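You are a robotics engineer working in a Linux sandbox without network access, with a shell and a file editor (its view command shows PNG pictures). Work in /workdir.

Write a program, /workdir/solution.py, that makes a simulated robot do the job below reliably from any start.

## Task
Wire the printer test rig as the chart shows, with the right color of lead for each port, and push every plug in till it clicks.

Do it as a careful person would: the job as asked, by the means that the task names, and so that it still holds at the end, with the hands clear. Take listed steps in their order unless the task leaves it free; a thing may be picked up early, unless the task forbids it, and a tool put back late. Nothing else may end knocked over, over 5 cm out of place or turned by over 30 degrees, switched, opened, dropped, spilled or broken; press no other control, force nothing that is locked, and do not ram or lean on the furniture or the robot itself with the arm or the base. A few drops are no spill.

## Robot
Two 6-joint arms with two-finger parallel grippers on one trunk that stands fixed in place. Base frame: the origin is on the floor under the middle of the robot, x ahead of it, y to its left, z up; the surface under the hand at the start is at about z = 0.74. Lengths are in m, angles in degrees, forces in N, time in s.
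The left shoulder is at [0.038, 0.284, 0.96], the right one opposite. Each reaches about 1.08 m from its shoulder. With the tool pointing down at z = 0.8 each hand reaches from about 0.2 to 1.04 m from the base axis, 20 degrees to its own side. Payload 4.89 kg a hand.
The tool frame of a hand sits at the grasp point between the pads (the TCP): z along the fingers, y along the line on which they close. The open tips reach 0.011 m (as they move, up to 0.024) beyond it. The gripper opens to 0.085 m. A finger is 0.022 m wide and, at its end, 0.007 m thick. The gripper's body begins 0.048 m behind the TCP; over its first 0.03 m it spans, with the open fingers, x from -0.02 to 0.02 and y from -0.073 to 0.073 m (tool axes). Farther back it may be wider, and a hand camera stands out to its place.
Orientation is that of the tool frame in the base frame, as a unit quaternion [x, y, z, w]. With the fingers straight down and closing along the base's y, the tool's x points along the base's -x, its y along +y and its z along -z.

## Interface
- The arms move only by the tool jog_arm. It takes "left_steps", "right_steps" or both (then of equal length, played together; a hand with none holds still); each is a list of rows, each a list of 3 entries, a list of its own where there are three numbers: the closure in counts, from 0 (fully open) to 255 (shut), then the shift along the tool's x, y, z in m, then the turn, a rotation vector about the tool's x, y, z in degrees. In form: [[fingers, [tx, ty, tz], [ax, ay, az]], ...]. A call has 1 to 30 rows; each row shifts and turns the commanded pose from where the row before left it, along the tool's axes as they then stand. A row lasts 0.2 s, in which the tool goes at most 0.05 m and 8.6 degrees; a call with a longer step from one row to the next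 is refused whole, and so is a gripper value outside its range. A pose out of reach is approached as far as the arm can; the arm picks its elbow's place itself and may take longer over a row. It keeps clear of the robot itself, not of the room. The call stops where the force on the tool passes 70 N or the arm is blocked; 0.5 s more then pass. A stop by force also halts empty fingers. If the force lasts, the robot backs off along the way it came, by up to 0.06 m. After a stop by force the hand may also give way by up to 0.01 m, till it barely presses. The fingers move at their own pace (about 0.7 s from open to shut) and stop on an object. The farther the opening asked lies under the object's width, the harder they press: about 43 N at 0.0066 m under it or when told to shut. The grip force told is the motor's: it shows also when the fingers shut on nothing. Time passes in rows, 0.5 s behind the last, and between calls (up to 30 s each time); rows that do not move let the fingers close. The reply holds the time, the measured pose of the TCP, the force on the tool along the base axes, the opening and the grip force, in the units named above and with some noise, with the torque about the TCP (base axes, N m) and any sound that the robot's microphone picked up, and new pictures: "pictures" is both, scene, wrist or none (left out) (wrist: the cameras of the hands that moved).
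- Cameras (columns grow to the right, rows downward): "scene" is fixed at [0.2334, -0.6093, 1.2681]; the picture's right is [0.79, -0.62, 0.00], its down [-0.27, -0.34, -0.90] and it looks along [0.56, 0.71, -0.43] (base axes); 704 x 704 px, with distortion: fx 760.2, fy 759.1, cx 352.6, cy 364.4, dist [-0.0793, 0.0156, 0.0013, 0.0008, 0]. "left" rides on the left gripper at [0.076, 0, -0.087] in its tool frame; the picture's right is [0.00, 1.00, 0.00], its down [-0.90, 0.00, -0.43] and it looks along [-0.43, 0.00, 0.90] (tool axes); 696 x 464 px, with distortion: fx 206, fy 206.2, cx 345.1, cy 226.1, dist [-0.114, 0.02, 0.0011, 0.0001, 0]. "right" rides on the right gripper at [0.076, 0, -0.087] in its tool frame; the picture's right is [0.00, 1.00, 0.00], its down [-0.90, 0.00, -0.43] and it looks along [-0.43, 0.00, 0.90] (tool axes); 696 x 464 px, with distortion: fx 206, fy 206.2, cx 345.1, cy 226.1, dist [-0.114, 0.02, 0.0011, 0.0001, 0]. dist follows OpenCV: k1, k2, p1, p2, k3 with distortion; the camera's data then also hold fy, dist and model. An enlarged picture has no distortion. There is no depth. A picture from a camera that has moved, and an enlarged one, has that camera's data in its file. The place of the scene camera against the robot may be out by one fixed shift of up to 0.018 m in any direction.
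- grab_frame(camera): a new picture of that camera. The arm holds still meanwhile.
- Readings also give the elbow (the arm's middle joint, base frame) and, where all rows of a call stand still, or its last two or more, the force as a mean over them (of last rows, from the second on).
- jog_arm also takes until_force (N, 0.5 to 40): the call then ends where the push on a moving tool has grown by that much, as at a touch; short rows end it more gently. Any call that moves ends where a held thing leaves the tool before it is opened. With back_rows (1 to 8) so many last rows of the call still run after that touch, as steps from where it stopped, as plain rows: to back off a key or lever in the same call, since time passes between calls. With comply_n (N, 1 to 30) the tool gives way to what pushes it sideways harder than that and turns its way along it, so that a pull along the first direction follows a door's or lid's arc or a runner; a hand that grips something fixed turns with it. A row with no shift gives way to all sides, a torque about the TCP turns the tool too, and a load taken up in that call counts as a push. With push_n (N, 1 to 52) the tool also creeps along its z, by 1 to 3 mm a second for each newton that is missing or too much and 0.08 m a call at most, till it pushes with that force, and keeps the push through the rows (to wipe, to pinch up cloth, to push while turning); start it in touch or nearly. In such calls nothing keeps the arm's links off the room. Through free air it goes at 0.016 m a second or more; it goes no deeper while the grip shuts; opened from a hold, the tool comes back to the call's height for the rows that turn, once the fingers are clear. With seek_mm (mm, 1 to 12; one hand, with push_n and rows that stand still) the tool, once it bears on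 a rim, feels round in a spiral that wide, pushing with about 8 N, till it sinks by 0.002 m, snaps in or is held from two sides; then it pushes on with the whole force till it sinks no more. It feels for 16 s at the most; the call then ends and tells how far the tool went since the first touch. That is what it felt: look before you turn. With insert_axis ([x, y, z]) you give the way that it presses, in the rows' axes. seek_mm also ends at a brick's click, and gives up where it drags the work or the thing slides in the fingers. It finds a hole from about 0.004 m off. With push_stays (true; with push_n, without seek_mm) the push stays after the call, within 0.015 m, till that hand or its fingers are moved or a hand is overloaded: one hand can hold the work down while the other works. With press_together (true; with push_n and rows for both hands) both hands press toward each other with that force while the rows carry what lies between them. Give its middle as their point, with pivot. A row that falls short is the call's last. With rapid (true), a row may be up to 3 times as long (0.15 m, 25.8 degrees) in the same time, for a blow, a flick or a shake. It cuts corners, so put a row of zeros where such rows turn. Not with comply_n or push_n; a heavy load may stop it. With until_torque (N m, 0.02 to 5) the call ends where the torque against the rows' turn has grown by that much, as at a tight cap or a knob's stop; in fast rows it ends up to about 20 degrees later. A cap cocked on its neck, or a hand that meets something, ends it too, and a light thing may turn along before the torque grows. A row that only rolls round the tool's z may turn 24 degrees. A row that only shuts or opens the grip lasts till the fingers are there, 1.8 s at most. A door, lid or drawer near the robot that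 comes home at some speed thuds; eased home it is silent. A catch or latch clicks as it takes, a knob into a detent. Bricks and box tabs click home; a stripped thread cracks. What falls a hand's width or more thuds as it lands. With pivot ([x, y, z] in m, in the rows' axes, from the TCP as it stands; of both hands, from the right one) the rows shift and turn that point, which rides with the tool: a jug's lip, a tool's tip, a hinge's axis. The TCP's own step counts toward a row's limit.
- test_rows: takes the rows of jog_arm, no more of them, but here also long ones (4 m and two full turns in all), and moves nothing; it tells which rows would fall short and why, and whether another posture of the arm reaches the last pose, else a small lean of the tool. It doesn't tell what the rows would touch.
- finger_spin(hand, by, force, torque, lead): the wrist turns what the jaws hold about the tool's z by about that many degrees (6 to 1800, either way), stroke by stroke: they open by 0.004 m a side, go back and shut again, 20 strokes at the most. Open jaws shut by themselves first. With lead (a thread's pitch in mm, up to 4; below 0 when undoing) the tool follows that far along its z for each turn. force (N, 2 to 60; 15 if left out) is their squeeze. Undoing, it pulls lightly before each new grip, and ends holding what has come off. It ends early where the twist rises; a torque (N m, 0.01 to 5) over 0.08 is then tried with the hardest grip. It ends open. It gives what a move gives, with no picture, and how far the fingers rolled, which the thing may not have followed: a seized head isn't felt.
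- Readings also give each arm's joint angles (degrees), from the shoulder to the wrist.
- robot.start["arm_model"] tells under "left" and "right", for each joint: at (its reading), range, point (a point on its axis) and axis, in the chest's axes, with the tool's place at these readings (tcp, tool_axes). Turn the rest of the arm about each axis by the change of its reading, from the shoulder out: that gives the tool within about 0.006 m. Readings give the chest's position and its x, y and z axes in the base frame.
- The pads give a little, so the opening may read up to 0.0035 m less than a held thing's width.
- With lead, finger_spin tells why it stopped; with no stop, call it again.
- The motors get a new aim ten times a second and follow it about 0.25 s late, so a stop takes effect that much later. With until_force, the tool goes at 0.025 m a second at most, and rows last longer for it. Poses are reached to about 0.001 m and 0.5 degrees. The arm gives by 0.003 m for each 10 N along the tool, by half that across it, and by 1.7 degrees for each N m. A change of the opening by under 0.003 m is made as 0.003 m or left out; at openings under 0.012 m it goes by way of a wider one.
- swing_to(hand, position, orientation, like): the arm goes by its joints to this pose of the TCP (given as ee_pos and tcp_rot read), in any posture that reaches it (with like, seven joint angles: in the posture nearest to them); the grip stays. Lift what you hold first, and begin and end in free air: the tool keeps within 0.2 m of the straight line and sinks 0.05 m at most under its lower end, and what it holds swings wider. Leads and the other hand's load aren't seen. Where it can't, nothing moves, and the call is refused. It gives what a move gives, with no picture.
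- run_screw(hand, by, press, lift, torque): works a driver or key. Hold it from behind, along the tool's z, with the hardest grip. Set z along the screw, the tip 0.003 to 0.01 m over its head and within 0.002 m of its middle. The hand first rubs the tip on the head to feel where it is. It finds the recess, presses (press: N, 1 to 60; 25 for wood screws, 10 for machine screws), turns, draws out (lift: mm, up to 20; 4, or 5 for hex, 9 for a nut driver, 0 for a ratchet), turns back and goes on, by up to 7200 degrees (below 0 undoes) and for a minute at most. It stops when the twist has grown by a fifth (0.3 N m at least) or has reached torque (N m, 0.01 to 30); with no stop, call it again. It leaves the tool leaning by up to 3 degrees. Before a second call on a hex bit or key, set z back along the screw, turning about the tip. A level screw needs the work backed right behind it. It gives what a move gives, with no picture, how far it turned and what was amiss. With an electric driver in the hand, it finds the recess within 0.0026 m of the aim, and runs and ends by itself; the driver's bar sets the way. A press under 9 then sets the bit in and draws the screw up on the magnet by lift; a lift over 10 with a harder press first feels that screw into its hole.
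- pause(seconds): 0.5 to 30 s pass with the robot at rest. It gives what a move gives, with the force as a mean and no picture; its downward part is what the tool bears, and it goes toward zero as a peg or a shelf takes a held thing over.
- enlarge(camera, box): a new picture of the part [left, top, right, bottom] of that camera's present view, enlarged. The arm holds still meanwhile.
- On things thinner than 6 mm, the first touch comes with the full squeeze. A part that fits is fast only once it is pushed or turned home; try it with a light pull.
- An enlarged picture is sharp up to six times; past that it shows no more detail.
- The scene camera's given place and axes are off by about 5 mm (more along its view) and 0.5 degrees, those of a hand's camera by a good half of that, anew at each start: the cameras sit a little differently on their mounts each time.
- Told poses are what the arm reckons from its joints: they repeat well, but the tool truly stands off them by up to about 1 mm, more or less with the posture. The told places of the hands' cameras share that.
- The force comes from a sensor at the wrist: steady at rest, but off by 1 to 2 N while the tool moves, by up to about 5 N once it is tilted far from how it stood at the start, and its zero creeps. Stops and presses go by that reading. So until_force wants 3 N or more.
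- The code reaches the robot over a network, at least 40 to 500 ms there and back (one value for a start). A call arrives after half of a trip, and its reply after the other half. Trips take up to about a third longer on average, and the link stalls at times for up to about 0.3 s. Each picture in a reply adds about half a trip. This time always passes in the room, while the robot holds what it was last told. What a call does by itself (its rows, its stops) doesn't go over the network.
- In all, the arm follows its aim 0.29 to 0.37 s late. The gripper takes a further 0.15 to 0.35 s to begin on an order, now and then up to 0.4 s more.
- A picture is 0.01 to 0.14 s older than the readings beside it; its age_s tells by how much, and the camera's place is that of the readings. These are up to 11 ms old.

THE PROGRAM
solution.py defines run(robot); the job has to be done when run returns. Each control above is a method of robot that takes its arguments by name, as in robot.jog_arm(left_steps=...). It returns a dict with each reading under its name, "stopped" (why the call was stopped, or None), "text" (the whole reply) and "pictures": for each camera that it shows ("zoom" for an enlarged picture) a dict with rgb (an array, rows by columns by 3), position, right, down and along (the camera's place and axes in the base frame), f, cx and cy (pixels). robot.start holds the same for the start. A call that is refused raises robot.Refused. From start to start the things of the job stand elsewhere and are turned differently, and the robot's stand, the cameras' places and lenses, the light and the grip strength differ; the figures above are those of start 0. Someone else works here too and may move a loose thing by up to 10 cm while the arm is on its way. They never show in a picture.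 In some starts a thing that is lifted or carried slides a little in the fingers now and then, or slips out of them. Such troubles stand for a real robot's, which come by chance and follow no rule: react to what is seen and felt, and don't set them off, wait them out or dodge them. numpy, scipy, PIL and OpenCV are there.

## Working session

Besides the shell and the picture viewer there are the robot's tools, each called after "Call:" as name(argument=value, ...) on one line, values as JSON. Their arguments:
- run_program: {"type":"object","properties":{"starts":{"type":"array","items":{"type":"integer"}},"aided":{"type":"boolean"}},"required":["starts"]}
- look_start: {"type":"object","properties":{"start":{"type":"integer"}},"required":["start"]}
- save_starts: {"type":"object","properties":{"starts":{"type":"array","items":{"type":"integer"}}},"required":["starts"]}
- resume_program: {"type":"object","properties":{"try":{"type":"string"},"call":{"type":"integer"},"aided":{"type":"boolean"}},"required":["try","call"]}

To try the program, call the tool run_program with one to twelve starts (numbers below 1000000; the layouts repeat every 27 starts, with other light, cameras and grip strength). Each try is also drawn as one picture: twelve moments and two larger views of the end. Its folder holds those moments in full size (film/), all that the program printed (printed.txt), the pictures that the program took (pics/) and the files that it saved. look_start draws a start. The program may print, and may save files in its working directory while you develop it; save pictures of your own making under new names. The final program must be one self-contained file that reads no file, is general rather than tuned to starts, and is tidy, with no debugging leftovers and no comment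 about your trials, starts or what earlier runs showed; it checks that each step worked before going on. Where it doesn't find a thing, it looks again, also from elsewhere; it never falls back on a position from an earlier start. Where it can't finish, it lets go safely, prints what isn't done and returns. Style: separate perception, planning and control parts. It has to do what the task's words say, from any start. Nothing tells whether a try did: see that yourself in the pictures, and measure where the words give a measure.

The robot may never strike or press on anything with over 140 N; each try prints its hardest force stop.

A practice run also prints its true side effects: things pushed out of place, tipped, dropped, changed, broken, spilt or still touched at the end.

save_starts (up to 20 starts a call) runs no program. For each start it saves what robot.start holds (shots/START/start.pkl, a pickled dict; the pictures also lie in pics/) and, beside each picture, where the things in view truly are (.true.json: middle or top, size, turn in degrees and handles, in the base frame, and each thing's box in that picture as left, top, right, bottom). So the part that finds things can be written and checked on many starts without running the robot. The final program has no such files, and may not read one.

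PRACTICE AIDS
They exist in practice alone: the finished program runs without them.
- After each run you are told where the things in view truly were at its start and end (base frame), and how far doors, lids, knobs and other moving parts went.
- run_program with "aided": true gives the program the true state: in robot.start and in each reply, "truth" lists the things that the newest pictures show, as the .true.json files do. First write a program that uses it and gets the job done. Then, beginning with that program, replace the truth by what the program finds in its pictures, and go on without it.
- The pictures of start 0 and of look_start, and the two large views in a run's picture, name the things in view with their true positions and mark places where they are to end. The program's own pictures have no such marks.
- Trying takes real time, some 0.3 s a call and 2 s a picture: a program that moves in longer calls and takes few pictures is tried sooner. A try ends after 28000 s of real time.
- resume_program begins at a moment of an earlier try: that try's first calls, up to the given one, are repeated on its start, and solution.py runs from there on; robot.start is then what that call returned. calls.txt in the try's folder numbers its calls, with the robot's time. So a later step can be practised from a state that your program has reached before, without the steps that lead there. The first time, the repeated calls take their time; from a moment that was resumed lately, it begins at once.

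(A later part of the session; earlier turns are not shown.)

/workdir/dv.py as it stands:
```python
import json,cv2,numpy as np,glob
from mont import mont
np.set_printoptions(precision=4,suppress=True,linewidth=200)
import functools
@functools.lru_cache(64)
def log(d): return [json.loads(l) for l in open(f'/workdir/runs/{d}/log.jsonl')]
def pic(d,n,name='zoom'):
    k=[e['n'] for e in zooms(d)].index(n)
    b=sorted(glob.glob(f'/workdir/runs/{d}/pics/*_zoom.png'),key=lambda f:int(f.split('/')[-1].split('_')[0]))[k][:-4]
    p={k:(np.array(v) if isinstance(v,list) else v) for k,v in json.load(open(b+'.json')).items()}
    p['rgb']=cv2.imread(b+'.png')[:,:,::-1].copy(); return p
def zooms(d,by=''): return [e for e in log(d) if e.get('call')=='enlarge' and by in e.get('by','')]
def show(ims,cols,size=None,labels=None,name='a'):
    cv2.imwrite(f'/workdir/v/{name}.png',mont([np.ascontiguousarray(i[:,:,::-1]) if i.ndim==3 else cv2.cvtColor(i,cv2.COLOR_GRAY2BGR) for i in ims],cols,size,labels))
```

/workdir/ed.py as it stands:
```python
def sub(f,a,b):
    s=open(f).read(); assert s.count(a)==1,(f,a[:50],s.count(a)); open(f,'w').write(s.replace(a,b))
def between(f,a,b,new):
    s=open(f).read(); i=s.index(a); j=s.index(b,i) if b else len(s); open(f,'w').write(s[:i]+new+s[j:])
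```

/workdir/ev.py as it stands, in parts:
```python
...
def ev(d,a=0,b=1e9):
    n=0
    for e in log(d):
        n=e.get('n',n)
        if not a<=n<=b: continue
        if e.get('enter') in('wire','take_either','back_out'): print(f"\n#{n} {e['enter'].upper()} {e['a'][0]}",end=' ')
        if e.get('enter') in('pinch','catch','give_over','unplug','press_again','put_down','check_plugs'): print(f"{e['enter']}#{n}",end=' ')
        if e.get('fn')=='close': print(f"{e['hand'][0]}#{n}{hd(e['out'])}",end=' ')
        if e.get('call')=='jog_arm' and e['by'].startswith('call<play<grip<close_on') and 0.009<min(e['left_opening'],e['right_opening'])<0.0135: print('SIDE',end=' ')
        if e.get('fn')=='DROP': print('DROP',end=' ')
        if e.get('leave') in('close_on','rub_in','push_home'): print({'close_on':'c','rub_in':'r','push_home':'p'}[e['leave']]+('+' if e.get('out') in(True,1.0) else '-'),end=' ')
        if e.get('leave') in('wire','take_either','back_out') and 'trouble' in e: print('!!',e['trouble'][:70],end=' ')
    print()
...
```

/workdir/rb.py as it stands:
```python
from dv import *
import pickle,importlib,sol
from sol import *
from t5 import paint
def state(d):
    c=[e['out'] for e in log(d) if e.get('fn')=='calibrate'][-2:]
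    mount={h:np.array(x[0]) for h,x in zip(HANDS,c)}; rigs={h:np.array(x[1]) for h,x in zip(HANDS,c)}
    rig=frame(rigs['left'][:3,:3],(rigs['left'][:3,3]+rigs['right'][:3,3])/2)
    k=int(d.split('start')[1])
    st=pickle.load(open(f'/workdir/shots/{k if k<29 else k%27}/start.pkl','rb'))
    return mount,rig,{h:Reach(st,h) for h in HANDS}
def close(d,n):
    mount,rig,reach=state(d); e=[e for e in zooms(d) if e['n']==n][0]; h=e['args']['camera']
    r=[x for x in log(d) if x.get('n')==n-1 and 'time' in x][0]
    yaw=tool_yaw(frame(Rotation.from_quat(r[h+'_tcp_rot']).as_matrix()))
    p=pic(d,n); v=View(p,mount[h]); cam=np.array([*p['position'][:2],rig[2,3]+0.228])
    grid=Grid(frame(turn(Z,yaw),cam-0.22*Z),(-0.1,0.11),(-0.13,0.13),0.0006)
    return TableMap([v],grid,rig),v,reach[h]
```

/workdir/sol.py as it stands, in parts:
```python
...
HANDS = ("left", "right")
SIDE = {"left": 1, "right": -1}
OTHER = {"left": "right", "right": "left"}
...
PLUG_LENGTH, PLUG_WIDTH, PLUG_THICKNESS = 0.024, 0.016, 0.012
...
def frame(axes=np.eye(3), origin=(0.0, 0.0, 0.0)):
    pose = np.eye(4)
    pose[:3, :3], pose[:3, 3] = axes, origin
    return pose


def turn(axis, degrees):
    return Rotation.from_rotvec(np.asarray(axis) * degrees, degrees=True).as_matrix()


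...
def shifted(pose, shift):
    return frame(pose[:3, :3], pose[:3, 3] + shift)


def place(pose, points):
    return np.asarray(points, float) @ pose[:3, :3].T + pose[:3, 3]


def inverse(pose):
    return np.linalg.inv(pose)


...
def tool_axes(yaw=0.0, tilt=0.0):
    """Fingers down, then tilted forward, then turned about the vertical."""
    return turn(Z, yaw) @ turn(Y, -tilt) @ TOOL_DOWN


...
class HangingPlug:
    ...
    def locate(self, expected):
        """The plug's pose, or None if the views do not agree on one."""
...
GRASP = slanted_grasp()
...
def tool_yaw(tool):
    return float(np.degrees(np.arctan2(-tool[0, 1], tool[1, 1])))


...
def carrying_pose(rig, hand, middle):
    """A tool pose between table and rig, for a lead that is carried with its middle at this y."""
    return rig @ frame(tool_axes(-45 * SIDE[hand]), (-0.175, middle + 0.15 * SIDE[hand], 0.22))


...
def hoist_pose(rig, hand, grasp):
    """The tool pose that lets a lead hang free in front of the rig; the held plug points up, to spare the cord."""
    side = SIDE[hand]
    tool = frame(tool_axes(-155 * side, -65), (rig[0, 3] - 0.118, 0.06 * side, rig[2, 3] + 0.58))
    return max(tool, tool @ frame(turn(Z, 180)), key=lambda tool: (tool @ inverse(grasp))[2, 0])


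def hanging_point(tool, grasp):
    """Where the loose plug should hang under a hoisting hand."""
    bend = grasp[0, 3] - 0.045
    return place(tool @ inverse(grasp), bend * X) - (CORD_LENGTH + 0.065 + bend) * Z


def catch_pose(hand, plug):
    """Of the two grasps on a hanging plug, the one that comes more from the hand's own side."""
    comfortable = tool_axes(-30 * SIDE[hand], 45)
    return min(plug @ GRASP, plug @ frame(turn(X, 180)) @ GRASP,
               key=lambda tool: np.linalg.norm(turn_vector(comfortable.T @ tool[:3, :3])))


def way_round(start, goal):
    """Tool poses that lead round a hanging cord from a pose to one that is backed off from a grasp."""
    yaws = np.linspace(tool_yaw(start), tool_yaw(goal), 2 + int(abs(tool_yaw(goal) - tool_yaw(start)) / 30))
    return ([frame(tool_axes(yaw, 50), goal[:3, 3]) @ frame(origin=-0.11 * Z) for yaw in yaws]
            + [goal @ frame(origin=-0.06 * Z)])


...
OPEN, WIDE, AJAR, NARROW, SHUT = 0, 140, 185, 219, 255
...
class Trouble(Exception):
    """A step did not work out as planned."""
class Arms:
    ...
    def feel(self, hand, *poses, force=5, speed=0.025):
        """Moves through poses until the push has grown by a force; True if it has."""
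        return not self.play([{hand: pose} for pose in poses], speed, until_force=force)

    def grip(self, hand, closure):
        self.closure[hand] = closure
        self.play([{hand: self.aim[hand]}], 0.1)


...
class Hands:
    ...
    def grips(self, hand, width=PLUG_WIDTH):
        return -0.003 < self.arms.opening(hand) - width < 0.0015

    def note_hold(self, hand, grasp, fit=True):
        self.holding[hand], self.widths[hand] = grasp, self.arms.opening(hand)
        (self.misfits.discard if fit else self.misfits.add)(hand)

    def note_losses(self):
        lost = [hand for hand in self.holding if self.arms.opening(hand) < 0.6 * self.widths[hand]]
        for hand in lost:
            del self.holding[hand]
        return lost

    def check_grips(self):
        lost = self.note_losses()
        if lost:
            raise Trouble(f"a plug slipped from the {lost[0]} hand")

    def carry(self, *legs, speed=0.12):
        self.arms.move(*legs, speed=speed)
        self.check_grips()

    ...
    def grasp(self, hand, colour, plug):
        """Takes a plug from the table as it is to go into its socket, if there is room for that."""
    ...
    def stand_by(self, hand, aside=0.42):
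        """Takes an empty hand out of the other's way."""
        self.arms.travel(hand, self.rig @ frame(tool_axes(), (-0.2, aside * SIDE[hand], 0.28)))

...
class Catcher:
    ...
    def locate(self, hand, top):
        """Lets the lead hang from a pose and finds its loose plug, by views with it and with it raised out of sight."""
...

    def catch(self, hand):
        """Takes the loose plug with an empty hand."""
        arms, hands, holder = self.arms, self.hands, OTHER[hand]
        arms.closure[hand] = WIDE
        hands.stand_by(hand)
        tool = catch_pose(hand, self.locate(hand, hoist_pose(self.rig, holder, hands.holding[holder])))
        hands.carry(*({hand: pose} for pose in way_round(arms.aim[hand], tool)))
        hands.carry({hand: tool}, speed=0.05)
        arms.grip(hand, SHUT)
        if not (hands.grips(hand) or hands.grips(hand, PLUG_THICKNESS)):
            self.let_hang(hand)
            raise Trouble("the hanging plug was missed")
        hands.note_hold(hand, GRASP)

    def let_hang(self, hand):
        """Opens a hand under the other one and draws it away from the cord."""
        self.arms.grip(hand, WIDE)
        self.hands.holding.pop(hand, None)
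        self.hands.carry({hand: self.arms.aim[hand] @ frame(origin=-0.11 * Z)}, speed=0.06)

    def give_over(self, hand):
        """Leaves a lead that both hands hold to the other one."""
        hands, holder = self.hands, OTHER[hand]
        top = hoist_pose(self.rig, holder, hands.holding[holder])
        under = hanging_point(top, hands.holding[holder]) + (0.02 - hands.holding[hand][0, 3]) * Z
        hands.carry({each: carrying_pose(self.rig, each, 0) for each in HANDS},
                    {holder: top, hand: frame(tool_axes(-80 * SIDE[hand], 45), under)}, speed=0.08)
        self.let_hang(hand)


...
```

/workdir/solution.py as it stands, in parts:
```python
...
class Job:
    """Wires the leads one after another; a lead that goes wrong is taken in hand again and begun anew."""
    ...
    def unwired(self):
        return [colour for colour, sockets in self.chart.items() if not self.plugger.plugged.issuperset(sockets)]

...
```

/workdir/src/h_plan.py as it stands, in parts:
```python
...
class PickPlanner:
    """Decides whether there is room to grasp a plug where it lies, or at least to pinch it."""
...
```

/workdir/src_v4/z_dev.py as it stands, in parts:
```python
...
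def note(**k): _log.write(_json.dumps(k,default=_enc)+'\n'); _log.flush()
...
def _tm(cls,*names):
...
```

View /workdir/v/a.png

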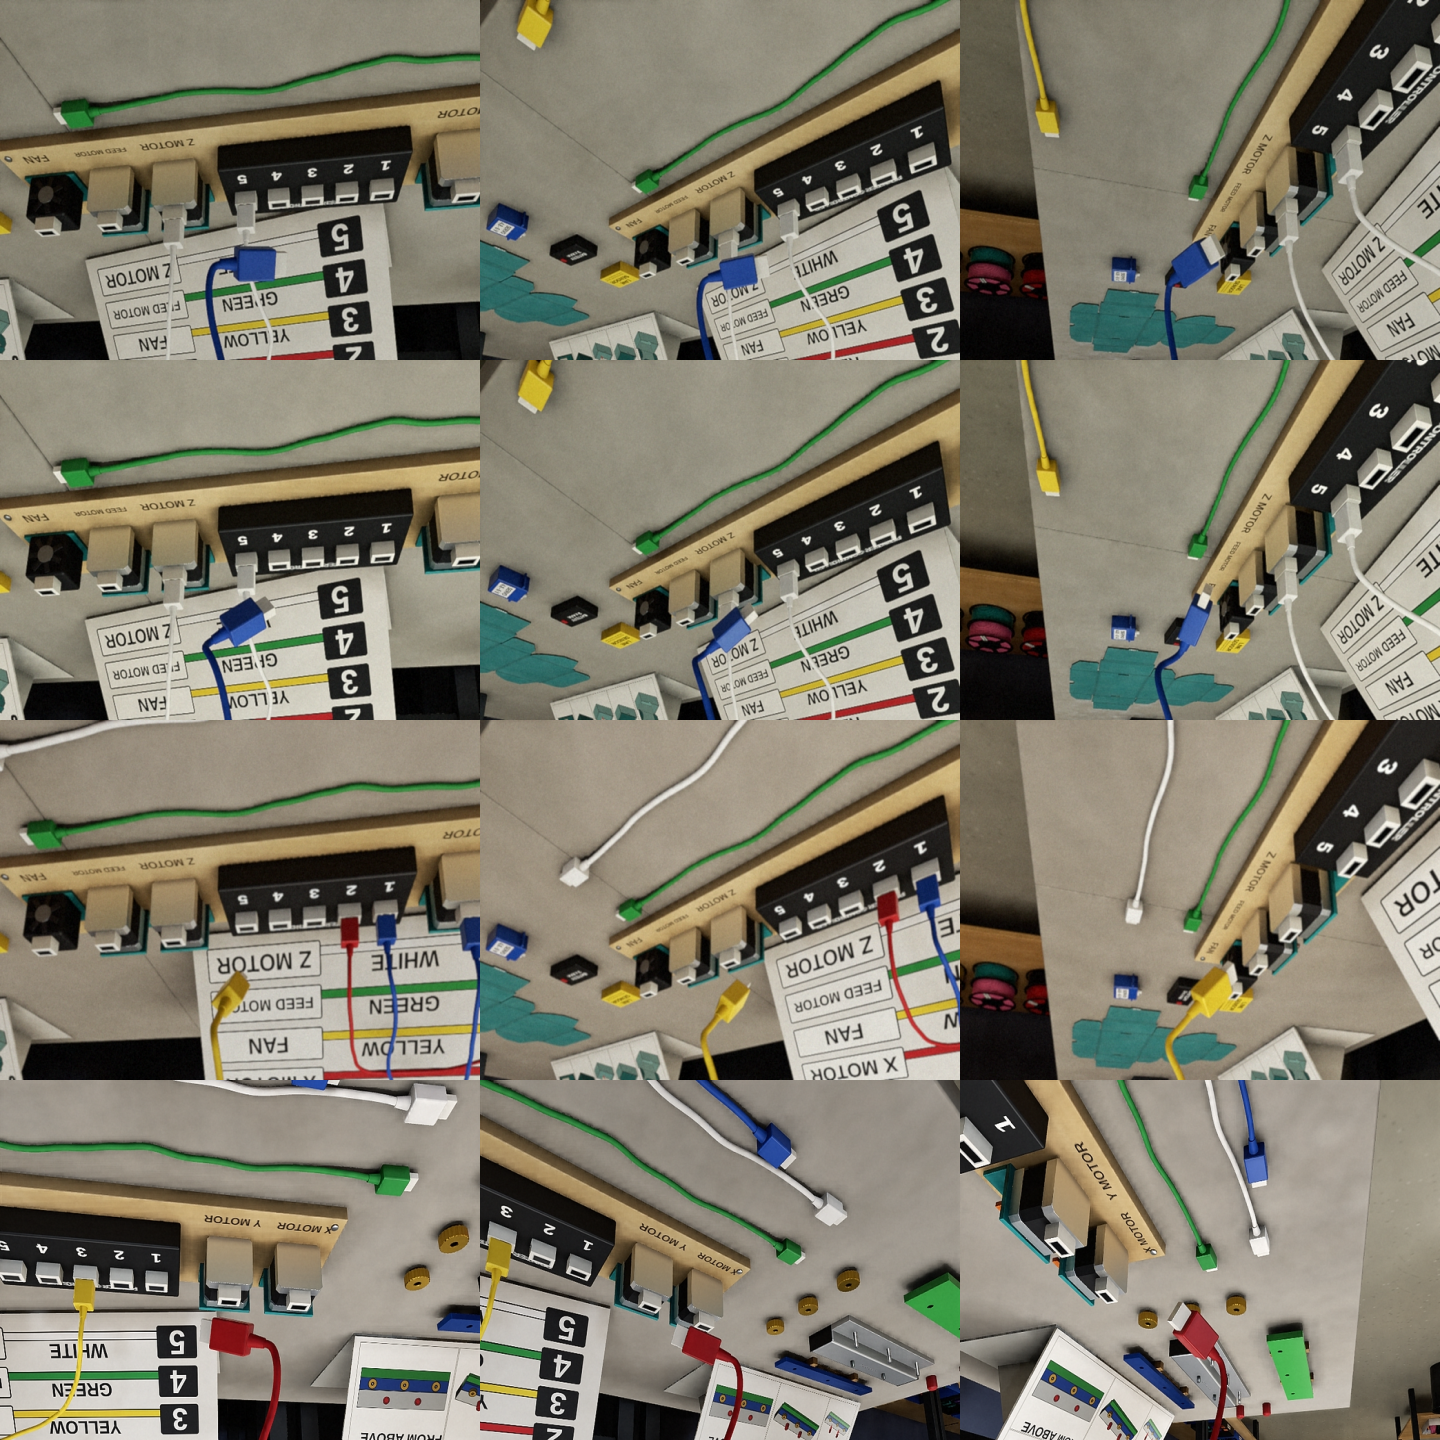

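```bash
cd /workdir && cat > lg.py <<'E'
from rb import *
import sys
d,a,b=sys.argv[1],int(sys.argv[2]),int(sys.argv[3]); n=0
for e in log(d):
    n=e.get('n',n)
    if a<=n<=b:
        if e.get('leave')=='locate' and 'out' in e:
            p=np.array(e['out']); print('   plug axes x',p[:3,0].round(2),'y',p[:3,1].round(2),'z',p[:3,2].round(2))
            for h in HANDS:
                t=catch_pose(h,p); print('   ',h,'tool z',t[:3,2].round(2),'y',t[:3,1].round(2),'yaw',round(tool_yaw(t)))
        if e.get('call')=='jog_arm':
            by=[x for x in e['by'].split('<') if x not in('call','play','g','move','press')][:3]
            s=f"{n} {'<'.join(by)[:34]:34}"
            for h in HANDS:
                if h+'_steps' in e['args']:
                    R=Rotation.from_quat(e[h+'_tcp_rot']).as_matrix()
                    s+=f" {h[0]}{e['args'][h+'_steps']} {np.round(e[h+'_ee_pos'],3)} z{R[:,2].round(2)} J{np.round(e[h+'_joint angles']).astype(int)}"
            print(s,(e.get('stopped') or '')[:100],[t[:200] for t in e['text'] if 'short' in t or 'reach' in t])
E
python lg.py 023_start25 359 364; python lg.py 023_start25 452 464;  python lg.py 023_start2 473 478; python lg.py 023_start25 319 326; python lg.py 023_start24 295 312
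```

```text
   plug axes x [ 0.19  0.82 -0.55] y [ 0.31 -0.58 -0.76] z [-0.93 -0.02 -0.36]
    left tool z [ 0.79  0.59 -0.13] y [-0.31  0.58  0.76] yaw 28
    right tool z [ 0.79  0.59 -0.13] y [-0.31  0.58  0.76] yaw 28
360 carry<catch<gather                 l26 [ 0.626 -0.104  0.942] z[ 0.72  0.53 -0.44] J[ 49  49   0  74 132 153  54]  []
361 carry<catch<gather                 l5 [ 0.626 -0.104  0.941] z[ 0.73  0.53 -0.44] J[ 49  49   0  74 132 154  54]  []
362 grip<back_away<back_out            l1 [ 0.626 -0.104  0.941] z[ 0.73  0.53 -0.43] J[ 49  49   0  74 132 154  54]  []
363 travel<stand_by<catch              l14 [0.643 0.411 1.02 ] z[-0.   -0.01 -1.  ] J[-12  12   0  94 106  90 -13]  []
364 feel<hoist<locate                  r18 [ 0.726 -0.061  1.408] z[ 0.82 -0.38 -0.42] J[  32   27    0   49  125  140 -147]  []
   plug axes x [ 0.13  0.85 -0.51] y [ 0.32 -0.53 -0.79] z [-0.94 -0.06 -0.34]
    left tool z [ 0.76  0.64 -0.12] y [-0.32  0.53  0.79] yaw 31
    right tool z [ 0.76  0.64 -0.12] y [-0.32  0.53  0.79] yaw 31
453 carry<catch<gather                 l27 [ 0.631 -0.109  0.939] z[ 0.69  0.57 -0.44] J[ 49  50   0  69 122 154  60]  []
454 carry<catch<gather                 l5 [ 0.631 -0.109  0.939] z[ 0.69  0.57 -0.44] J[ 49  50   0  69 122 154  60]  []
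455 grip<back_away<back_out            l1 [ 0.631 -0.109  0.939] z[ 0.69  0.57 -0.44] J[ 49  50   0  69 122 154  60]  []
456 carry<put_down<insist              r24 [ 0.689 -0.161  0.856] z[-0.07  0.   -1.  ] J[ 11  36   0  85 117  89 -79]  []
457 carry<put_down<insist              r1 [ 0.69  -0.16   0.855] z[-0.07  0.   -1.  ] J[ 11  36   0  86 117  89 -79]  []
458 carry<put_down<insist              r14 [ 0.68  -0.168  0.888] z[-0.03  0.05 -1.  ] J[ 10  31   0  89 118  87 -60] stopped in row 5 (left hand): the force on the tool passed its limit at 70 N (the readings are from  []
459 carry<put_down<insist              r11 [ 0.683 -0.16   0.841] z[ 0.01 -0.   -1.  ] J[ 11  35   0  91 126  90 -79]  []
460 feel<put_down<insist               r15 [ 0.684 -0.159  0.838] z[ 0.01 -0.   -1.  ] J[ 11  35   0  91 126  90 -79]  []
461 grip<put_down<insist               r1 [ 0.684 -0.159  0.838] z[ 0.01 -0.   -1.  ] J[ 11  35   0  91 126  90 -79]  []
462 put_down<insist<attempt            r4 [ 0.685 -0.162  0.91 ] z[ 0.07 -0.01 -1.  ] J[ 11  29   0  90 123  91 -79] stopped in row 4 (right hand): the force on the tool passed its limit at 98 N (the readings are from []
463 go_and_rest<survey<look_round      l12 [0.733 0.171 1.026] z[-0.    0.02 -1.  ] J[10 31  0 67 98 91 10] r12 [ 0.734 -0.229  1.019] z[-0.02  0.   -1.  ] J[ 5 29  0 71 99 90  5]  []
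   plug axes x [ 0.68  0.14 -0.72] y [ 0.55 -0.74  0.38] z [-0.48 -0.66 -0.58]
    left tool z [ 0.82  0.56 -0.09] y [-0.55  0.74 -0.38] yaw 37
    right tool z [ 0.82  0.56 -0.09] y [-0.55  0.74 -0.38] yaw 37
474 carry<catch<gather                 l24 [ 0.641 -0.121  0.939] z[ 0.75  0.51 -0.42] J[ 49  52   0  70 138 154  84]  []
475 carry<catch<gather                 l4 [ 0.641 -0.121  0.938] z[ 0.76  0.5  -0.42] J[ 49  52   0  70 138 154  84]  []
476 grip<back_away<back_out            l1 [ 0.641 -0.121  0.938] z[ 0.76  0.5  -0.42] J[ 49  52   0  70 138 154  84]  []
477 travel<stand_by<catch              l14 [0.641 0.409 1.022] z[ 0. -0. -1.] J[-12  12   0  94 107  90 -12]  []
478 feel<hoist<locate                  r18 [ 0.726 -0.06   1.408] z[ 0.82 -0.38 -0.42] J[  32   27    0   49  125  139 -147]  []
   plug axes x [ 0.42  0.9  -0.14] y [-0.56  0.14 -0.82] z [-0.71  0.42  0.56]
    left tool z [ 0.8   0.34 -0.5 ] y [ 0.56 -0.14  0.82] yaw -104
    right tool z [ 0.8   0.34 -0.5 ] y [ 0.56 -0.14  0.82] yaw -104
320 carry<catch<gather                 l19 [ 0.637 -0.072  0.946] z[ 0.8   0.33 -0.5 ] J[ 45  44   0  87 164 143 -60]  []
321 carry<catch<gather                 l7 [ 0.686 -0.05   0.915] z[ 0.8   0.34 -0.5 ] J[ 41  49   0  84 170 141 -64]  []
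322 grip<catch<gather                  l1 [ 0.686 -0.05   0.916] z[ 0.8   0.34 -0.5 ] J[ 41  49   0  84 170 141 -64]  []
323 carry<wire<attempt                 l26 [0.724 0.12  0.921] z[ 0.71 -0.   -0.7 ] J[ 18  33   0 106 183 102  13] r26 [ 0.724 -0.129  0.921] z[ 0.71  0.   -0.7 ] J[ 17  32   0 107 183 102  12]  []
324 carry<insert<wire                  l6 [0.808 0.12  0.853] z[ 0.71 -0.   -0.71] J[ 16  47   0  93 184 101  11]  []
325 feel<find_hole<insert              l7 [0.808 0.12  0.845] z[ 0.71  0.01 -0.71] J[ 16  47   0  93 184 101  11] stopped in row 6 (left hand): the force on the tool changed by as much as was asked; the commanded p []
326 carry<unplug<insert                l7 [0.808 0.12  0.879] z[ 0.71  0.01 -0.71] J[ 16  44   0  93 180 101  11]  []
   plug axes x [ 0.42 -0.84 -0.35] y [ 0.59 -0.04  0.8 ] z [-0.69 -0.54  0.48]
    left tool z [ 0.78 -0.21 -0.59] y [-0.59  0.04 -0.8 ] yaw 86
    right tool z [ 0.78 -0.21 -0.59] y [-0.59  0.04 -0.8 ] yaw 86
296 carry<catch<gather                 r14 [0.644 0.07  0.944] z[ 0.78 -0.2  -0.59] J[ 42  41   0  90 167 132 -54]  []
297 carry<catch<gather                 r7 [0.691 0.057 0.908] z[ 0.78 -0.21 -0.59] J[ 39  46   0  86 172 131 -58]  []
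298 grip<catch<gather                  r1 [0.691 0.057 0.908] z[ 0.78 -0.21 -0.59] J[ 39  46   0  86 172 131 -58]  []
299 carry<wire<attempt                 l26 [0.724 0.134 0.922] z[ 0.71 -0.   -0.7 ] J[ 16  32   0 107 183 101  12] r26 [ 0.723 -0.115  0.922] z[ 0.71 -0.01 -0.71] J[ 18  33   0 106 182 103  14]  []
300 carry<insert<wire                  l6 [0.808 0.134 0.853] z[ 0.71 -0.   -0.71] J[ 14  46   0  94 184 100  10]  []
301 feel<find_hole<insert              l7 [0.808 0.135 0.839] z[ 0.71  0.   -0.71] J[ 14  48   0  94 186 100  10] stopped in row 7 (left hand): the force on the tool changed by as much as was asked; the commanded p []
303 rub_in<find_hole<insert            l21 [0.808 0.135 0.838] z[ 0.72  0.   -0.69] J[ 14  48   0  94 187 100  10]  []
304 carry<find_hole<insert             l3 [0.804 0.134 0.842] z[ 0.7   0.   -0.71] J[ 14  47   0  94 185 100  10]  []
305 rub_in<find_hole<insert            l23 [0.806 0.135 0.839] z[ 0.73 -0.01 -0.69] J[ 14  48   0  95 188 100  10]  []
306 carry<find_hole<insert             l3 [0.809 0.135 0.841] z[ 0.71 -0.   -0.71] J[ 14  47   0  94 185 100  10]  []
307 rub_in<find_hole<insert            l22 [0.81  0.135 0.836] z[ 0.72  0.   -0.69] J[ 14  48   0  94 187 100  10]  []
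308 push_home<insert<wire              l5 [0.81  0.135 0.835] z[ 0.73  0.   -0.69] J[ 14  49   0  94 188 100  10]  []
309 push_home<insert<wire              l5 [0.811 0.135 0.832] z[ 0.73  0.   -0.68] J[ 14  49   0  94 189 100  10]  []
310 push_home<insert<wire              l5 [0.811 0.135 0.83 ] z[ 0.73  0.   -0.68] J[ 14  50   0  94 189 101  10]  []
311 push_home<insert<wire              l3 [0.811 0.135 0.831] z[ 0.71  0.   -0.7 ] J[ 14  49   0  93 187 100  10]  []
312 carry<unplug<insert                l8 [0.811 0.135 0.865] z[ 0.71  0.   -0.71] J[ 14  45   0  93 183 100  10]  []
```

```bash
cd /workdir && python - <<'E'
from ed import *
H='src/h_plan.py'; O='src/o_hands.py'
sub(H,'''def way_round(start, goal):''','''def skew(plug):
    """How far a hanging plug is from pointing straight down."""
    return float(np.degrees(np.arccos(np.clip(-plug[2, 0], -1, 1))))


def straightening(hand, plug):
    """The tool pose that pinches a plug which hangs askew, and the one that then turns it upright."""
    yaw = max(-SIDE[hand] * np.arange(0, 91, 10), key=lambda yaw: abs(plug[:3, 0] @ turn(Z, yaw) @ X))
    lean = np.clip(np.degrees(np.arctan2(plug[:3, 0] @ turn(Z, yaw) @ X, -plug[2, 0])), -46, 46)
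    middle = place(plug, -X * PLUG_LENGTH / 3)
    under_cord = place(plug, -X * 1.5 * PLUG_LENGTH) - Z * PLUG_LENGTH
    return [frame(tool_axes(yaw, 55 + way * lean / 2), point) @ frame(origin=-0.012 * Z)
            for way, point in ((1, middle), (-1, under_cord))]


def giving_poses(rig, hand, grasp, point):
    """Tool poses that bring a held plug under the other hand, its tip downward to spare the cord."""
    poses = [carrying_pose(rig, hand, 0), frame(tool_axes(-80 * SIDE[hand], 45), point + (0.02 - grasp[0, 3]) * Z)]
    return poses if (poses[1] @ inverse(grasp))[2, 0] < 0 else [pose @ frame(turn(Z, 180)) for pose in poses]


def way_round(start, goal):''')
sub(O,'''        self.note_losses()
        spots = {hand''','''        self.note_losses()
        for hand in set(HANDS) - set(self.holding):
            self.stand_by(hand)
        spots = {hand''')
between(O,'    def catch(self, hand):','    def let_hang(','''    def close_in(self, hand, tool):
        self.hands.carry(*({hand: pose} for pose in way_round(self.arms.aim[hand], tool)))
        self.hands.carry({hand: tool}, speed=0.05)
        self.arms.grip(hand, SHUT)

    def straighten(self, hand, plug):
        """Takes a kink out of the cord behind the loose plug, by turning that upright and pulling lightly."""
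        pinch, upright = straightening(hand, plug)
        self.close_in(hand, pinch)
        self.arms.feel(hand, shifted(upright, 0.01 * Z), shifted(upright, -0.05 * Z), force=4, speed=0.012)
        self.hands.carry({hand: shifted(self.arms.aim[hand], 0.006 * Z)}, speed=0.03)
        self.let_hang(hand)

    def catch(self, hand):
        """Takes the loose plug with an empty hand."""
        hands, holder = self.hands, OTHER[hand]
        top = hoist_pose(self.rig, holder, hands.holding[holder])
        for _ in range(3):
            self.arms.closure[hand] = WIDE
            hands.stand_by(hand)
            plug = self.locate(hand, top)
            if skew(plug) < 20:
                break
            self.straighten(hand, plug)
        else:
            raise Trouble("the loose plug would not hang straight")
        self.close_in(hand, catch_pose(hand, plug))
        if not (hands.grips(hand) or hands.grips(hand, PLUG_THICKNESS)):
            self.let_hang(hand)
            raise Trouble("the hanging plug was missed")
        hands.note_hold(hand, GRASP)

''')
between(O,'        under = hanging_point(top','        self.let_hang(hand)\n\n\nclass Plugger','''        beside, under = giving_poses(self.rig, hand, hands.holding[hand], hanging_point(top, hands.holding[holder]))
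        hands.carry({holder: carrying_pose(self.rig, holder, 0), hand: beside}, {holder: top, hand: under}, speed=0.08)
''')
E
python build.py; sed -n '/^class Catcher/,/^class Plugger/p' sol.py
```

```text
class Catcher:
    """Takes a loose plug in the air, while the other hand holds the lead up by its other end."""

    def __init__(self, arms, hands, scout):
        self.arms, self.hands, self.scout, self.rig = arms, hands, scout, hands.rig
        self.sides = [(90, 45, 0), (75, 35, 8)]

    def hoist(self, hand, top):
        """Draws a lead up by the held end, heeding any pull on it."""
        start, way = self.arms.aim[hand], [top]
        if start[2, 3] < top[2, 3] - 0.25:
            raised, low = shifted(start, 0.06 * Z), shifted(top, -0.37 * Z)
            way = [raised, halfway(raised, low), low, top]
        if self.arms.feel(hand, *way, force=10):
            self.hands.carry({hand: shifted(self.arms.aim[hand], -0.03 * Z)})
            raise Trouble("the cord caught on something")
        self.hands.check_grips()

    def shake_off(self, hand):
        """Points the holding hand down, so that a cord draped over it slides off."""
        self.hands.stand_by(OTHER[hand])
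        self.hands.carry({hand: self.rig @ frame(tool_axes(-90 * SIDE[hand]), (-0.14, 0.08 * SIDE[hand], 0.33))},
                         speed=0.08)
        self.arms.rest(3.0)

    def locate(self, hand, top):
        """Lets the lead hang from a pose and finds its loose plug, by views with it and with it raised out of sight."""
        holder, yaws = OTHER[hand], self.sides[0]
        expected = hanging_point(top, self.hands.holding[holder])
        self.hoist(holder, shifted(top, 0.09 * Z))
        bare_views = self.scout.look_round_point(hand, expected, yaws)
        self.hands.carry({holder: top}, speed=0.06)
        self.arms.rest(8.0)
        views = self.scout.look_round_point(hand, expected, yaws[::-1])
        self.hands.check_grips()
        plug = HangingPlug(views[::-1], bare_views).locate(expected)
        if plug is None:
            self.sides.reverse()
            self.shake_off(holder)
            raise Trouble("the hanging plug was not made out")
        return plug

    def close_in(self, hand, tool):
        self.hands.carry(*({hand: pose} for pose in way_round(self.arms.aim[hand], tool)))
        self.hands.carry({hand: tool}, speed=0.05)
        self.arms.grip(hand, SHUT)

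    def straighten(self, hand, plug):
        """Takes a kink out of the cord behind the loose plug, by turning that upright and pulling lightly."""
        pinch, upright = straightening(hand, plug)
        self.close_in(hand, pinch)
        self.arms.feel(hand, shifted(upright, 0.01 * Z), shifted(upright, -0.05 * Z), force=4, speed=0.012)
        self.hands.carry({hand: shifted(self.arms.aim[hand], 0.006 * Z)}, speed=0.03)
        self.let_hang(hand)

    def catch(self, hand):
        """Takes the loose plug with an empty hand."""
        hands, holder = self.hands, OTHER[hand]
        top = hoist_pose(self.rig, holder, hands.holding[holder])
        for _ in range(3):
            self.arms.closure[hand] = WIDE
            hands.stand_by(hand)
            plug = self.locate(hand, top)
            if skew(plug) < 20:
                break
            self.straighten(hand, plug)
        else:
            raise Trouble("the loose plug would not hang straight")
        self.close_in(hand, catch_pose(hand, plug))
        if not (hands.grips(hand) or hands.grips(hand, PLUG_THICKNESS)):
            self.let_hang(hand)
            raise Trouble("the hanging plug was missed")
        hands.note_hold(hand, GRASP)

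    def let_hang(self, hand):
        """Opens a hand under the other one and draws it away from the cord."""
        self.arms.grip(hand, WIDE)
        self.hands.holding.pop(hand, None)
        self.hands.carry({hand: self.arms.aim[hand] @ frame(origin=-0.11 * Z)}, speed=0.06)

    def give_over(self, hand):
        """Leaves a lead that both hands hold to the other one."""
        hands, holder = self.hands, OTHER[hand]
        top = hoist_pose(self.rig, holder, hands.holding[holder])
        beside, under = giving_poses(self.rig, hand, hands.holding[hand], hanging_point(top, hands.holding[holder]))
        hands.carry({holder: carrying_pose(self.rig, holder, 0), hand: beside}, {holder: top, hand: under}, speed=0.08)
        self.let_hang(hand)


class Plugger:
```

```bash
cd /workdir && python - <<'E'
from ed import *
H='src/h_plan.py'; O='src/o_hands.py'
sub(H,'-plug[2, 0])), -46, 46)','-plug[2, 0])), -44, 44)')
sub(H,'tool_axes(yaw, 55 + way','tool_axes(yaw, 50 + way')
sub(O,'shifted(upright, -0.05 * Z)','shifted(upright, -0.04 * Z)')
open('src/z_kink.py','w').write('''
# forced kinks and reversed pinches, for trying the recovery
_order=[]; _cases=None; _flip=[False]
_gather=Job.gather
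def _gather2(s,colour):
    global _cases
    if _cases is None:
        rng=np.random.default_rng(int(abs(s.rig[1,3])*1e6))
        _cases=[(HANDS[int(rng.integers(2))],float(r)) for r in rng.permutation([50,-50,80,-80,130,-130])[:4]]
    new=colour not in _order
    if new: _order.append(colour)
    _flip[0]=new and len(_order)==2
    _gather(s,colour)
    for _ in range(2 if new and len(_order)!=2 else 0):
        hand,roll=_cases.pop(); holder=OTHER[hand]; H=s.hands
        note(fn='KINK',hand=hand,roll=roll)
        top=hoist_pose(s.rig,holder,H.holding[holder])
        beside,under=giving_poses(s.rig,hand,H.holding[hand],hanging_point(top,H.holding[holder]))
        under=shifted(under,0.02*Z)
        H.carry({holder:carrying_pose(s.rig,holder,0),hand:beside},{holder:top,hand:under},speed=0.1)
        under=under@frame(turn(Z,roll)); H.carry({hand:under})
        s.arms.feel(hand,shifted(under,-0.07*Z),force=3,speed=0.015)
        s.catcher.let_hang(hand)
        _gather(s,colour)
Job.gather=_gather2
_cg=PickPlanner.can_grasp
PickPlanner.can_grasp=lambda s: not _flip[0] and _cg(s)
_pp=PickPlanner.pinch
def _pp2(s):
    r=_pp(s)
    if r and _flip[0]: r=(r[0]@frame(turn(Z,180)),r[1]); _flip[0]=False
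    return r
PickPlanner.pinch=_pp2
_work=Job.choose_lead
def _cl(s):
    if len(_order)>=3 and not set(_order)&set(s.unwired()): return None
    return _work(s)
Job.choose_lead=_cl
_tm(Catcher,'straighten')
MOST_SETBACKS=6
''')
sub('ev.py',"'give_over','unplug'","'give_over','straighten','unplug'")
sub('ev.py',"        if e.get('fn')=='DROP'","        if e.get('fn')=='KINK': print('KINK',e['hand'][0],e['roll'],end=' ')\n        if e.get('fn')=='DROP'")
E
python build.py z_dev.py z_kink.py; python -c "
import solution as s, numpy as np
for h in s.HANDS:
  for x in ([0.19,0.82,-0.55],[0.68,0.14,-0.72],[0.42,0.9,-0.14],[0.42,-0.84,-0.35],[-.6,0,-.8]):
    x=np.array(x)/np.linalg.norm(x); y=np.cross(s.Z,x); y/=np.linalg.norm(y); p=s.frame(np.stack([x,y,np.cross(x,y)],1),(0.7,0,0.9))
    a,b=s.straightening(h,p); q=b@s.inverse(a)@p
    print(h,round(s.skew(p)),'->',round(s.skew(q)),'yaw',round(s.tool_yaw(a)),a[:3,2].round(2),b[:3,2].round(2),b[:3,3].round(3))
"; rm -f log.jsonl
```

```text
left 57 -> 16 yaw -90 [ 0.   -0.47 -0.88] [ 0.   -0.95 -0.31] [ 0.693 -0.018  0.899]
left 44 -> 8 yaw 0 [ 0.95  0.   -0.31] [ 0.47  0.   -0.88] [ 0.67  -0.005  0.912]
left 82 -> 44 yaw -90 [ 0.   -0.47 -0.88] [ 0.   -0.95 -0.31] [ 0.685 -0.021  0.885]
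left 70 -> 26 yaw -60 [ 0.48 -0.82 -0.31] [ 0.23 -0.41 -0.88] [0.682 0.035 0.899]
left 37 -> 0 yaw 0 [ 0.52  0.   -0.85] [ 0.93  0.   -0.37] [0.71  0.    0.909]
right 57 -> 13 yaw 80 [ 0.17  0.94 -0.31] [ 0.08  0.46 -0.88] [ 0.692 -0.035  0.906]
right 44 -> 1 yaw 10 [ 0.94  0.17 -0.31] [ 0.46  0.08 -0.88] [ 0.67  -0.006  0.913]
right 82 -> 38 yaw 60 [ 0.48  0.82 -0.31] [ 0.23  0.41 -0.88] [ 0.682 -0.037  0.892]
right 70 -> 34 yaw 90 [ 0.    0.47 -0.88] [ 0.    0.95 -0.31] [0.685 0.019 0.892]
right 37 -> 0 yaw 0 [ 0.52  0.   -0.85] [ 0.93  0.   -0.37] [0.71  0.    0.909]
```

```bash
cd /workdir && python - <<'E'
from ed import *
sub('src/h_plan.py','np.arange(0, 91, 10)','np.arange(0, 81, 10)')
E
python build.py z_dev.py z_kink.py
```

```text
(no output)
```

Call:
run_program(starts=[24,25,26,4], aided=true)

```text
start 24: the program ran to its end; ended at 585 s after 337 calls; force stops 0; side effects: none; picture: runs/024_start24/film.png
truly, at the start (base frame, m): motor lead middle [0.679, -0.123, 0.743]; motor plug middle [0.68, 0.1, 0.746], turned 0.0 degrees; motor plug middle [0.679, -0.347, 0.746], turned 180.0 degrees; motor lead middle [0.738, -0.138, 0.743]; motor plug middle [0.729, 0.085, 0.746], turned 2.0 degrees; motor plug middle [0.746, -0.362, 0.746], turned -178.0 degrees; motor lead middle [0.645, -0.006, 0.743]; motor plug middle [0.643, 0.217, 0.746], turned 0.0 degrees; motor plug middle [0.646, -0.23, 0.746], turned -180.0 degrees; motor lead middle [0.755, -0.033, 0.743]; motor plug middle [0.75, 0.191, 0.746], turned 1.0 degrees; motor plug middle [0.759, -0.256, 0.746], turned -179.0 degrees; motor lead middle [0.699, -0.042, 0.743]; motor plug middle [0.692, 0.182, 0.746], turned 2.0 degrees; motor plug middle [0.705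, -0.265, 0.746], turned -178.0 degrees; knurled nut middle [0.74, 0.28, 0.747], turned -90.0 degrees
truly, at the end (base frame, m): motor lead middle [0.622, 0.058, 0.745]; motor plug middle [0.636, 0.281, 0.749], turned -94.0 degrees; motor plug middle [0.623, -0.164, 0.748], turned -76.0 degrees; motor lead middle [0.738, -0.138, 0.743]; motor plug middle [0.729, 0.085, 0.746], turned 2.0 degrees; motor plug middle [0.746, -0.362, 0.746], turned -178.0 degrees; motor lead middle [0.887, -0.196, 0.886]; motor plug middle [0.844, -0.06, 0.799], turned 90.0 degrees; motor plug middle [0.827, -0.32, 0.817], turned 89.0 degrees; motor lead middle [0.755, -0.033, 0.743]; motor plug middle [0.75, 0.191, 0.746], turned 1.0 degrees; motor plug middle [0.759, -0.256, 0.746], turned -179.0 degrees; motor lead middle [0.864, -0.155, 0.918]; motor plug middle [0.844, -0.124, 0.799], turned 89.0 degrees; motor plug middle [0.827, -0.19, 0.818], turned 90.0 degrees; servo middle [0.712, -0.46, 0.749], turned -84.0 degrees
With the white lead, the hanging plug was missed.
With the blue lead, a hand did not get where it was sent.
With the blue lead, a hand did not get where it was sent.
With the blue lead, a hand did not get where it was sent.
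With the blue lead, a hand did not get where it was sent.
With the blue lead, a hand did not get where it was sent.
A step went wrong: a hand did not get where it was sent.
A step went wrong: a hand did not get where it was sent.
A step went wrong: a hand did not get where it was sent.
A step went wrong: a hand did not get where it was sent.
A step went wrong: a hand did not get where it was sent.
A step went wrong: a hand did not get where it was sent.
A step went wrong: a hand did not get where it was sent.
A step went wrong: a hand did not get where it was sent.
A step went wrong: a hand did not get where it was sent.
Not done: these leads are not wired: green, red, blue.

start 25: the program ran to its end; ended at 696 s after 366 calls; force stops 0; side effects: rig blue lead a is still touched; rig blue lead is still touched; picture: runs/024_start25/film.png
truly, at the start (base frame, m): motor lead middle [0.643, -0.072, 0.743]; motor plug middle [0.672, 0.149, 0.746], turned -10.0 degrees; motor plug middle [0.618, -0.295, 0.746], turned 174.0 degrees; motor lead middle [0.739, -0.074, 0.743]; motor plug middle [0.737, 0.15, 0.746], turned 1.0 degrees; motor plug middle [0.741, -0.297, 0.746], turned -179.0 degrees; motor lead middle [0.645, 0.065, 0.743]; motor plug middle [0.673, 0.286, 0.746], turned -7.0 degrees; motor plug middle [0.621, -0.157, 0.746], turned 173.0 degrees; motor lead middle [0.762, 0.018, 0.743]; motor plug middle [0.762, 0.241, 0.746], turned 0.0 degrees; motor plug middle [0.762, -0.206, 0.746], turned -180.0 degrees; motor lead middle [0.714, 0.024, 0.743]; motor plug middle [0.721, 0.247, 0.746], turned -2.0 degrees; motor plug middle [0.707, -0.2, 0.746], turned 178.0 degrees; knurled nut middle [0.74, 0.33, 0.747], turned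 -90.0 degrees
truly, at the end (base frame, m): motor lead middle [0.615, -0.023, 0.944]; motor plug middle [0.696, 0.039, 0.954], turned -34.0 degrees; motor plug middle [0.603, -0.019, 0.759], turned 117.0 degrees; motor lead middle [0.858, 0.098, 0.917]; motor plug middle [0.827, 0.185, 0.817], turned 90.0 degrees; motor plug middle [0.844, 0.022, 0.799], turned 90.0 degrees; motor lead middle [0.645, 0.065, 0.743]; motor plug middle [0.673, 0.286, 0.746], turned -7.0 degrees; motor plug middle [0.621, -0.157, 0.746], turned 173.0 degrees; motor lead middle [0.762, 0.018, 0.743]; motor plug middle [0.762, 0.241, 0.746], turned 0.0 degrees; motor plug middle [0.762, -0.206, 0.746], turned -180.0 degrees; motor lead middle [0.904, -0.107, 0.885]; motor plug middle [0.844, -0.074, 0.8], turned 90.0 degrees; motor plug middle [0.827, -0.14, 0.817], turned 90.0 degrees; squeegee rubber middle [0.69, 0.53, 0.756], turned -90.0 degrees
With the blue lead, a hand did not get where it was sent.
With the blue lead, a hand did not get where it was sent.
With the blue lead, a hand did not get where it was sent.
With the blue lead, a hand did not get where it was sent.
With the blue lead, a hand did not get where it was sent.
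A step went wrong: a hand did not get where it was sent.
A step went wrong: a hand did not get where it was sent.
A step went wrong: a hand did not get where it was sent.
A step went wrong: a hand did not get where it was sent.
A step went wrong: a hand did not get where it was sent.
A step went wrong: a hand did not get where it was sent.
With the yellow lead, a hand did not get where it was sent.
A step went wrong: a hand did not get where it was sent.
A step went wrong: a hand did not get where it was sent.
A step went wrong: a hand did not get where it was sent.
A step went wrong: a hand did not get where it was sent.
A step went wrong: a move was cut short (stopped in row 1 (left hand): the arm was blocked (arm near the other arm); the commanded pose is now the measured one).
A step went wrong: a hand did not get where it was sent.
A step went wrong: a hand did not get where it was sent.
A step went wrong: a hand did not get where it was sent.
A step went wrong: a hand did not get where it was sent.
Not done: these leads are not wired: green, yellow, blue.

start 26: the program ran to its end; ended at 891 s after 470 calls; force stops 0; side effects: none; picture: runs/024_start26/film.png
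truly, at the start (base frame, m): motor lead middle [0.725, -0.042, 0.744]; motor plug middle [0.754, 0.176, 0.746], turned -19.0 degrees; motor plug middle [0.743, -0.264, 0.746], turned -171.0 degrees; motor lead middle [0.781, 0.004, 0.743]; motor plug middle [0.781, 0.227, 0.746], turned 0.0 degrees; motor plug middle [0.781, -0.22, 0.746], turned 180.0 degrees; motor lead middle [0.697, 0.122, 0.743]; motor plug middle [0.726, 0.343, 0.746], turned -5.0 degrees; motor plug middle [0.673, -0.1, 0.746], turned 173.0 degrees; motor lead middle [0.812, 0.04, 0.743]; motor plug middle [0.812, 0.263, 0.746], turned 0.0 degrees; motor plug middle [0.812, -0.184, 0.746], turned 180.0 degrees; motor lead middle [0.728, 0.062, 0.743]; motor plug middle [0.694, 0.281, 0.746], turned -2.0 degrees; motor plug middle [0.754, -0.156, 0.746], turned 173.0 degrees; servo middle [0.762, -0.36, 0.749], turned -84.0 degrees
truly, at the end (base frame, m): motor lead middle [0.937, 0.132, 0.904]; motor plug middle [0.877, 0.17, 0.817], turned 90.0 degrees; motor plug middle [0.894, 0.104, 0.8], turned 90.0 degrees; motor lead middle [0.781, 0.004, 0.743]; motor plug middle [0.781, 0.227, 0.746], turned 0.0 degrees; motor plug middle [0.781, -0.22, 0.746], turned 180.0 degrees; motor lead middle [0.93, -0.097, 0.886]; motor plug middle [0.894, 0.04, 0.799], turned 90.0 degrees; motor plug middle [0.876, -0.22, 0.818], turned 90.0 degrees; motor lead middle [0.812, 0.04, 0.743]; motor plug middle [0.812, 0.263, 0.746], turned 0.0 degrees; motor plug middle [0.812, -0.184, 0.746], turned 180.0 degrees; motor lead middle [0.948, -0.06, 0.891]; motor plug middle [0.894, -0.024, 0.8], turned 91.0 degrees; motor plug middle [0.877, -0.09, 0.818], turned 90.0 degrees; servo middle [0.762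, -0.36, 0.749], turned -84.0 degrees
With the yellow lead, the loose plug would not hang straight.
Not done: these leads are not wired: green, red.

start 4: the program crashed; ended at 901 s after 451 calls; force stops 0; side effects: rig blue lead a is still touched; rig blue lead b is still touched; picture: runs/024_start4/film.png
truly, at the start (base frame, m): motor lead middle [0.707, 0.047, 0.743]; motor plug middle [0.676, 0.262, 0.746], turned -8.0 degrees; motor plug middle [0.751, -0.168, 0.746], turned 179.0 degrees; motor lead middle [0.709, 0.054, 0.744]; motor plug middle [0.741, 0.274, 0.746], turned -7.0 degrees; motor plug middle [0.689, -0.168, 0.746], turned 179.0 degrees; motor lead middle [0.657, 0.132, 0.743]; motor plug middle [0.662, 0.355, 0.746], turned -2.0 degrees; motor plug middle [0.651, -0.092, 0.746], turned 179.0 degrees; motor lead middle [0.762, 0.121, 0.743]; motor plug middle [0.762, 0.344, 0.746], turned 0.0 degrees; motor plug middle [0.761, -0.103, 0.746], turned -180.0 degrees; motor lead middle [0.7, 0.211, 0.743]; motor plug middle [0.697, 0.434, 0.746], turned 2.0 degrees; motor plug middle [0.689, -0.011, 0.746], turned -178.0 degrees; servo middle [0.712, -0.26, 0.749], turned -84.0 degrees
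truly, at the end (base frame, m): motor lead middle [0.7, 0.042, 1.112]; motor plug middle [0.746, 0.069, 1.306], turned -65.0 degrees; motor plug middle [0.701, 0.041, 0.89], turned 129.0 degrees; motor lead middle [0.85, 0.248, 0.919]; motor plug middle [0.827, 0.335, 0.817], turned 90.0 degrees; motor plug middle [0.844, 0.172, 0.8], turned 90.0 degrees; motor lead middle [0.594, -0.081, 0.738]; motor plug middle [0.684, -0.151, 0.746], turned 128.0 degrees; motor plug middle [0.718, -0.023, 0.748], turned 75.0 degrees; motor lead middle [0.758, 0.119, 0.743]; motor plug middle [0.762, 0.343, 0.746], turned 0.0 degrees; motor plug middle [0.761, -0.104, 0.746], turned -177.0 degrees; motor lead middle [0.91, 0.022, 0.864]; motor plug middle [0.844, 0.076, 0.799], turned 90.0 degrees; motor plug middle [0.828, 0.01, 0.818], turned 91.0 degrees; servo middle [0.712, -0.26, 0.749], turned -84.0 degrees
truly, parts that move: mailer left inner wall turns from 90 (shut) to 0 (open) degrees: -0 at the start, -0 to -0 on the way, -0 at the end
With the yellow lead, a hand did not get where it was sent.
With the yellow lead, a hand did not get where it was sent.
With the yellow lead, a hand did not get where it was sent.
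With the yellow lead, a hand did not get where it was sent.
With the yellow lead, a hand did not get where it was sent.
A step went wrong: a hand did not get where it was sent.
A step went wrong: a hand did not get where it was sent.
A step went wrong: a hand did not get where it was sent.
A step went wrong: a hand did not get where it was sent.
A step went wrong: a hand did not get where it was sent.
A step went wrong: a hand did not get where it was sent.
Traceback (most recent call last):
  File "solution.py", line 1658, in run
    def run(robot): _run(_Rec(robot))
                    ~~~~^^^^^^^^^^^^^
  File "solution.py", line 1620, in run
    job.work()
    ~~~~~~~~^^
  File "solution.py", line 1606, in work
    self.attempt(colour)
    ~~~~~~~~~~~~^^^^^^^^
  File "solution.py", line 1551, in attempt
    return self.wire(colour)
           ~~~~~~~~~^^^^^^^^
  File "solution.py", line 1665, in g
    try: r=f(s,*a,**k)
           ~^^^^^^^^^^
  File "solution.py", line 1525, in wire
    self.gather(colour)
    ~~~~~~~~~~~^^^^^^^^
  File "solution.py", line 1705, in _gather2
    hand,roll=_cases.pop(); holder=OTHER[hand]; H=s.hands
              ~~~~~~~~~~^^
IndexError: pop from empty list
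```

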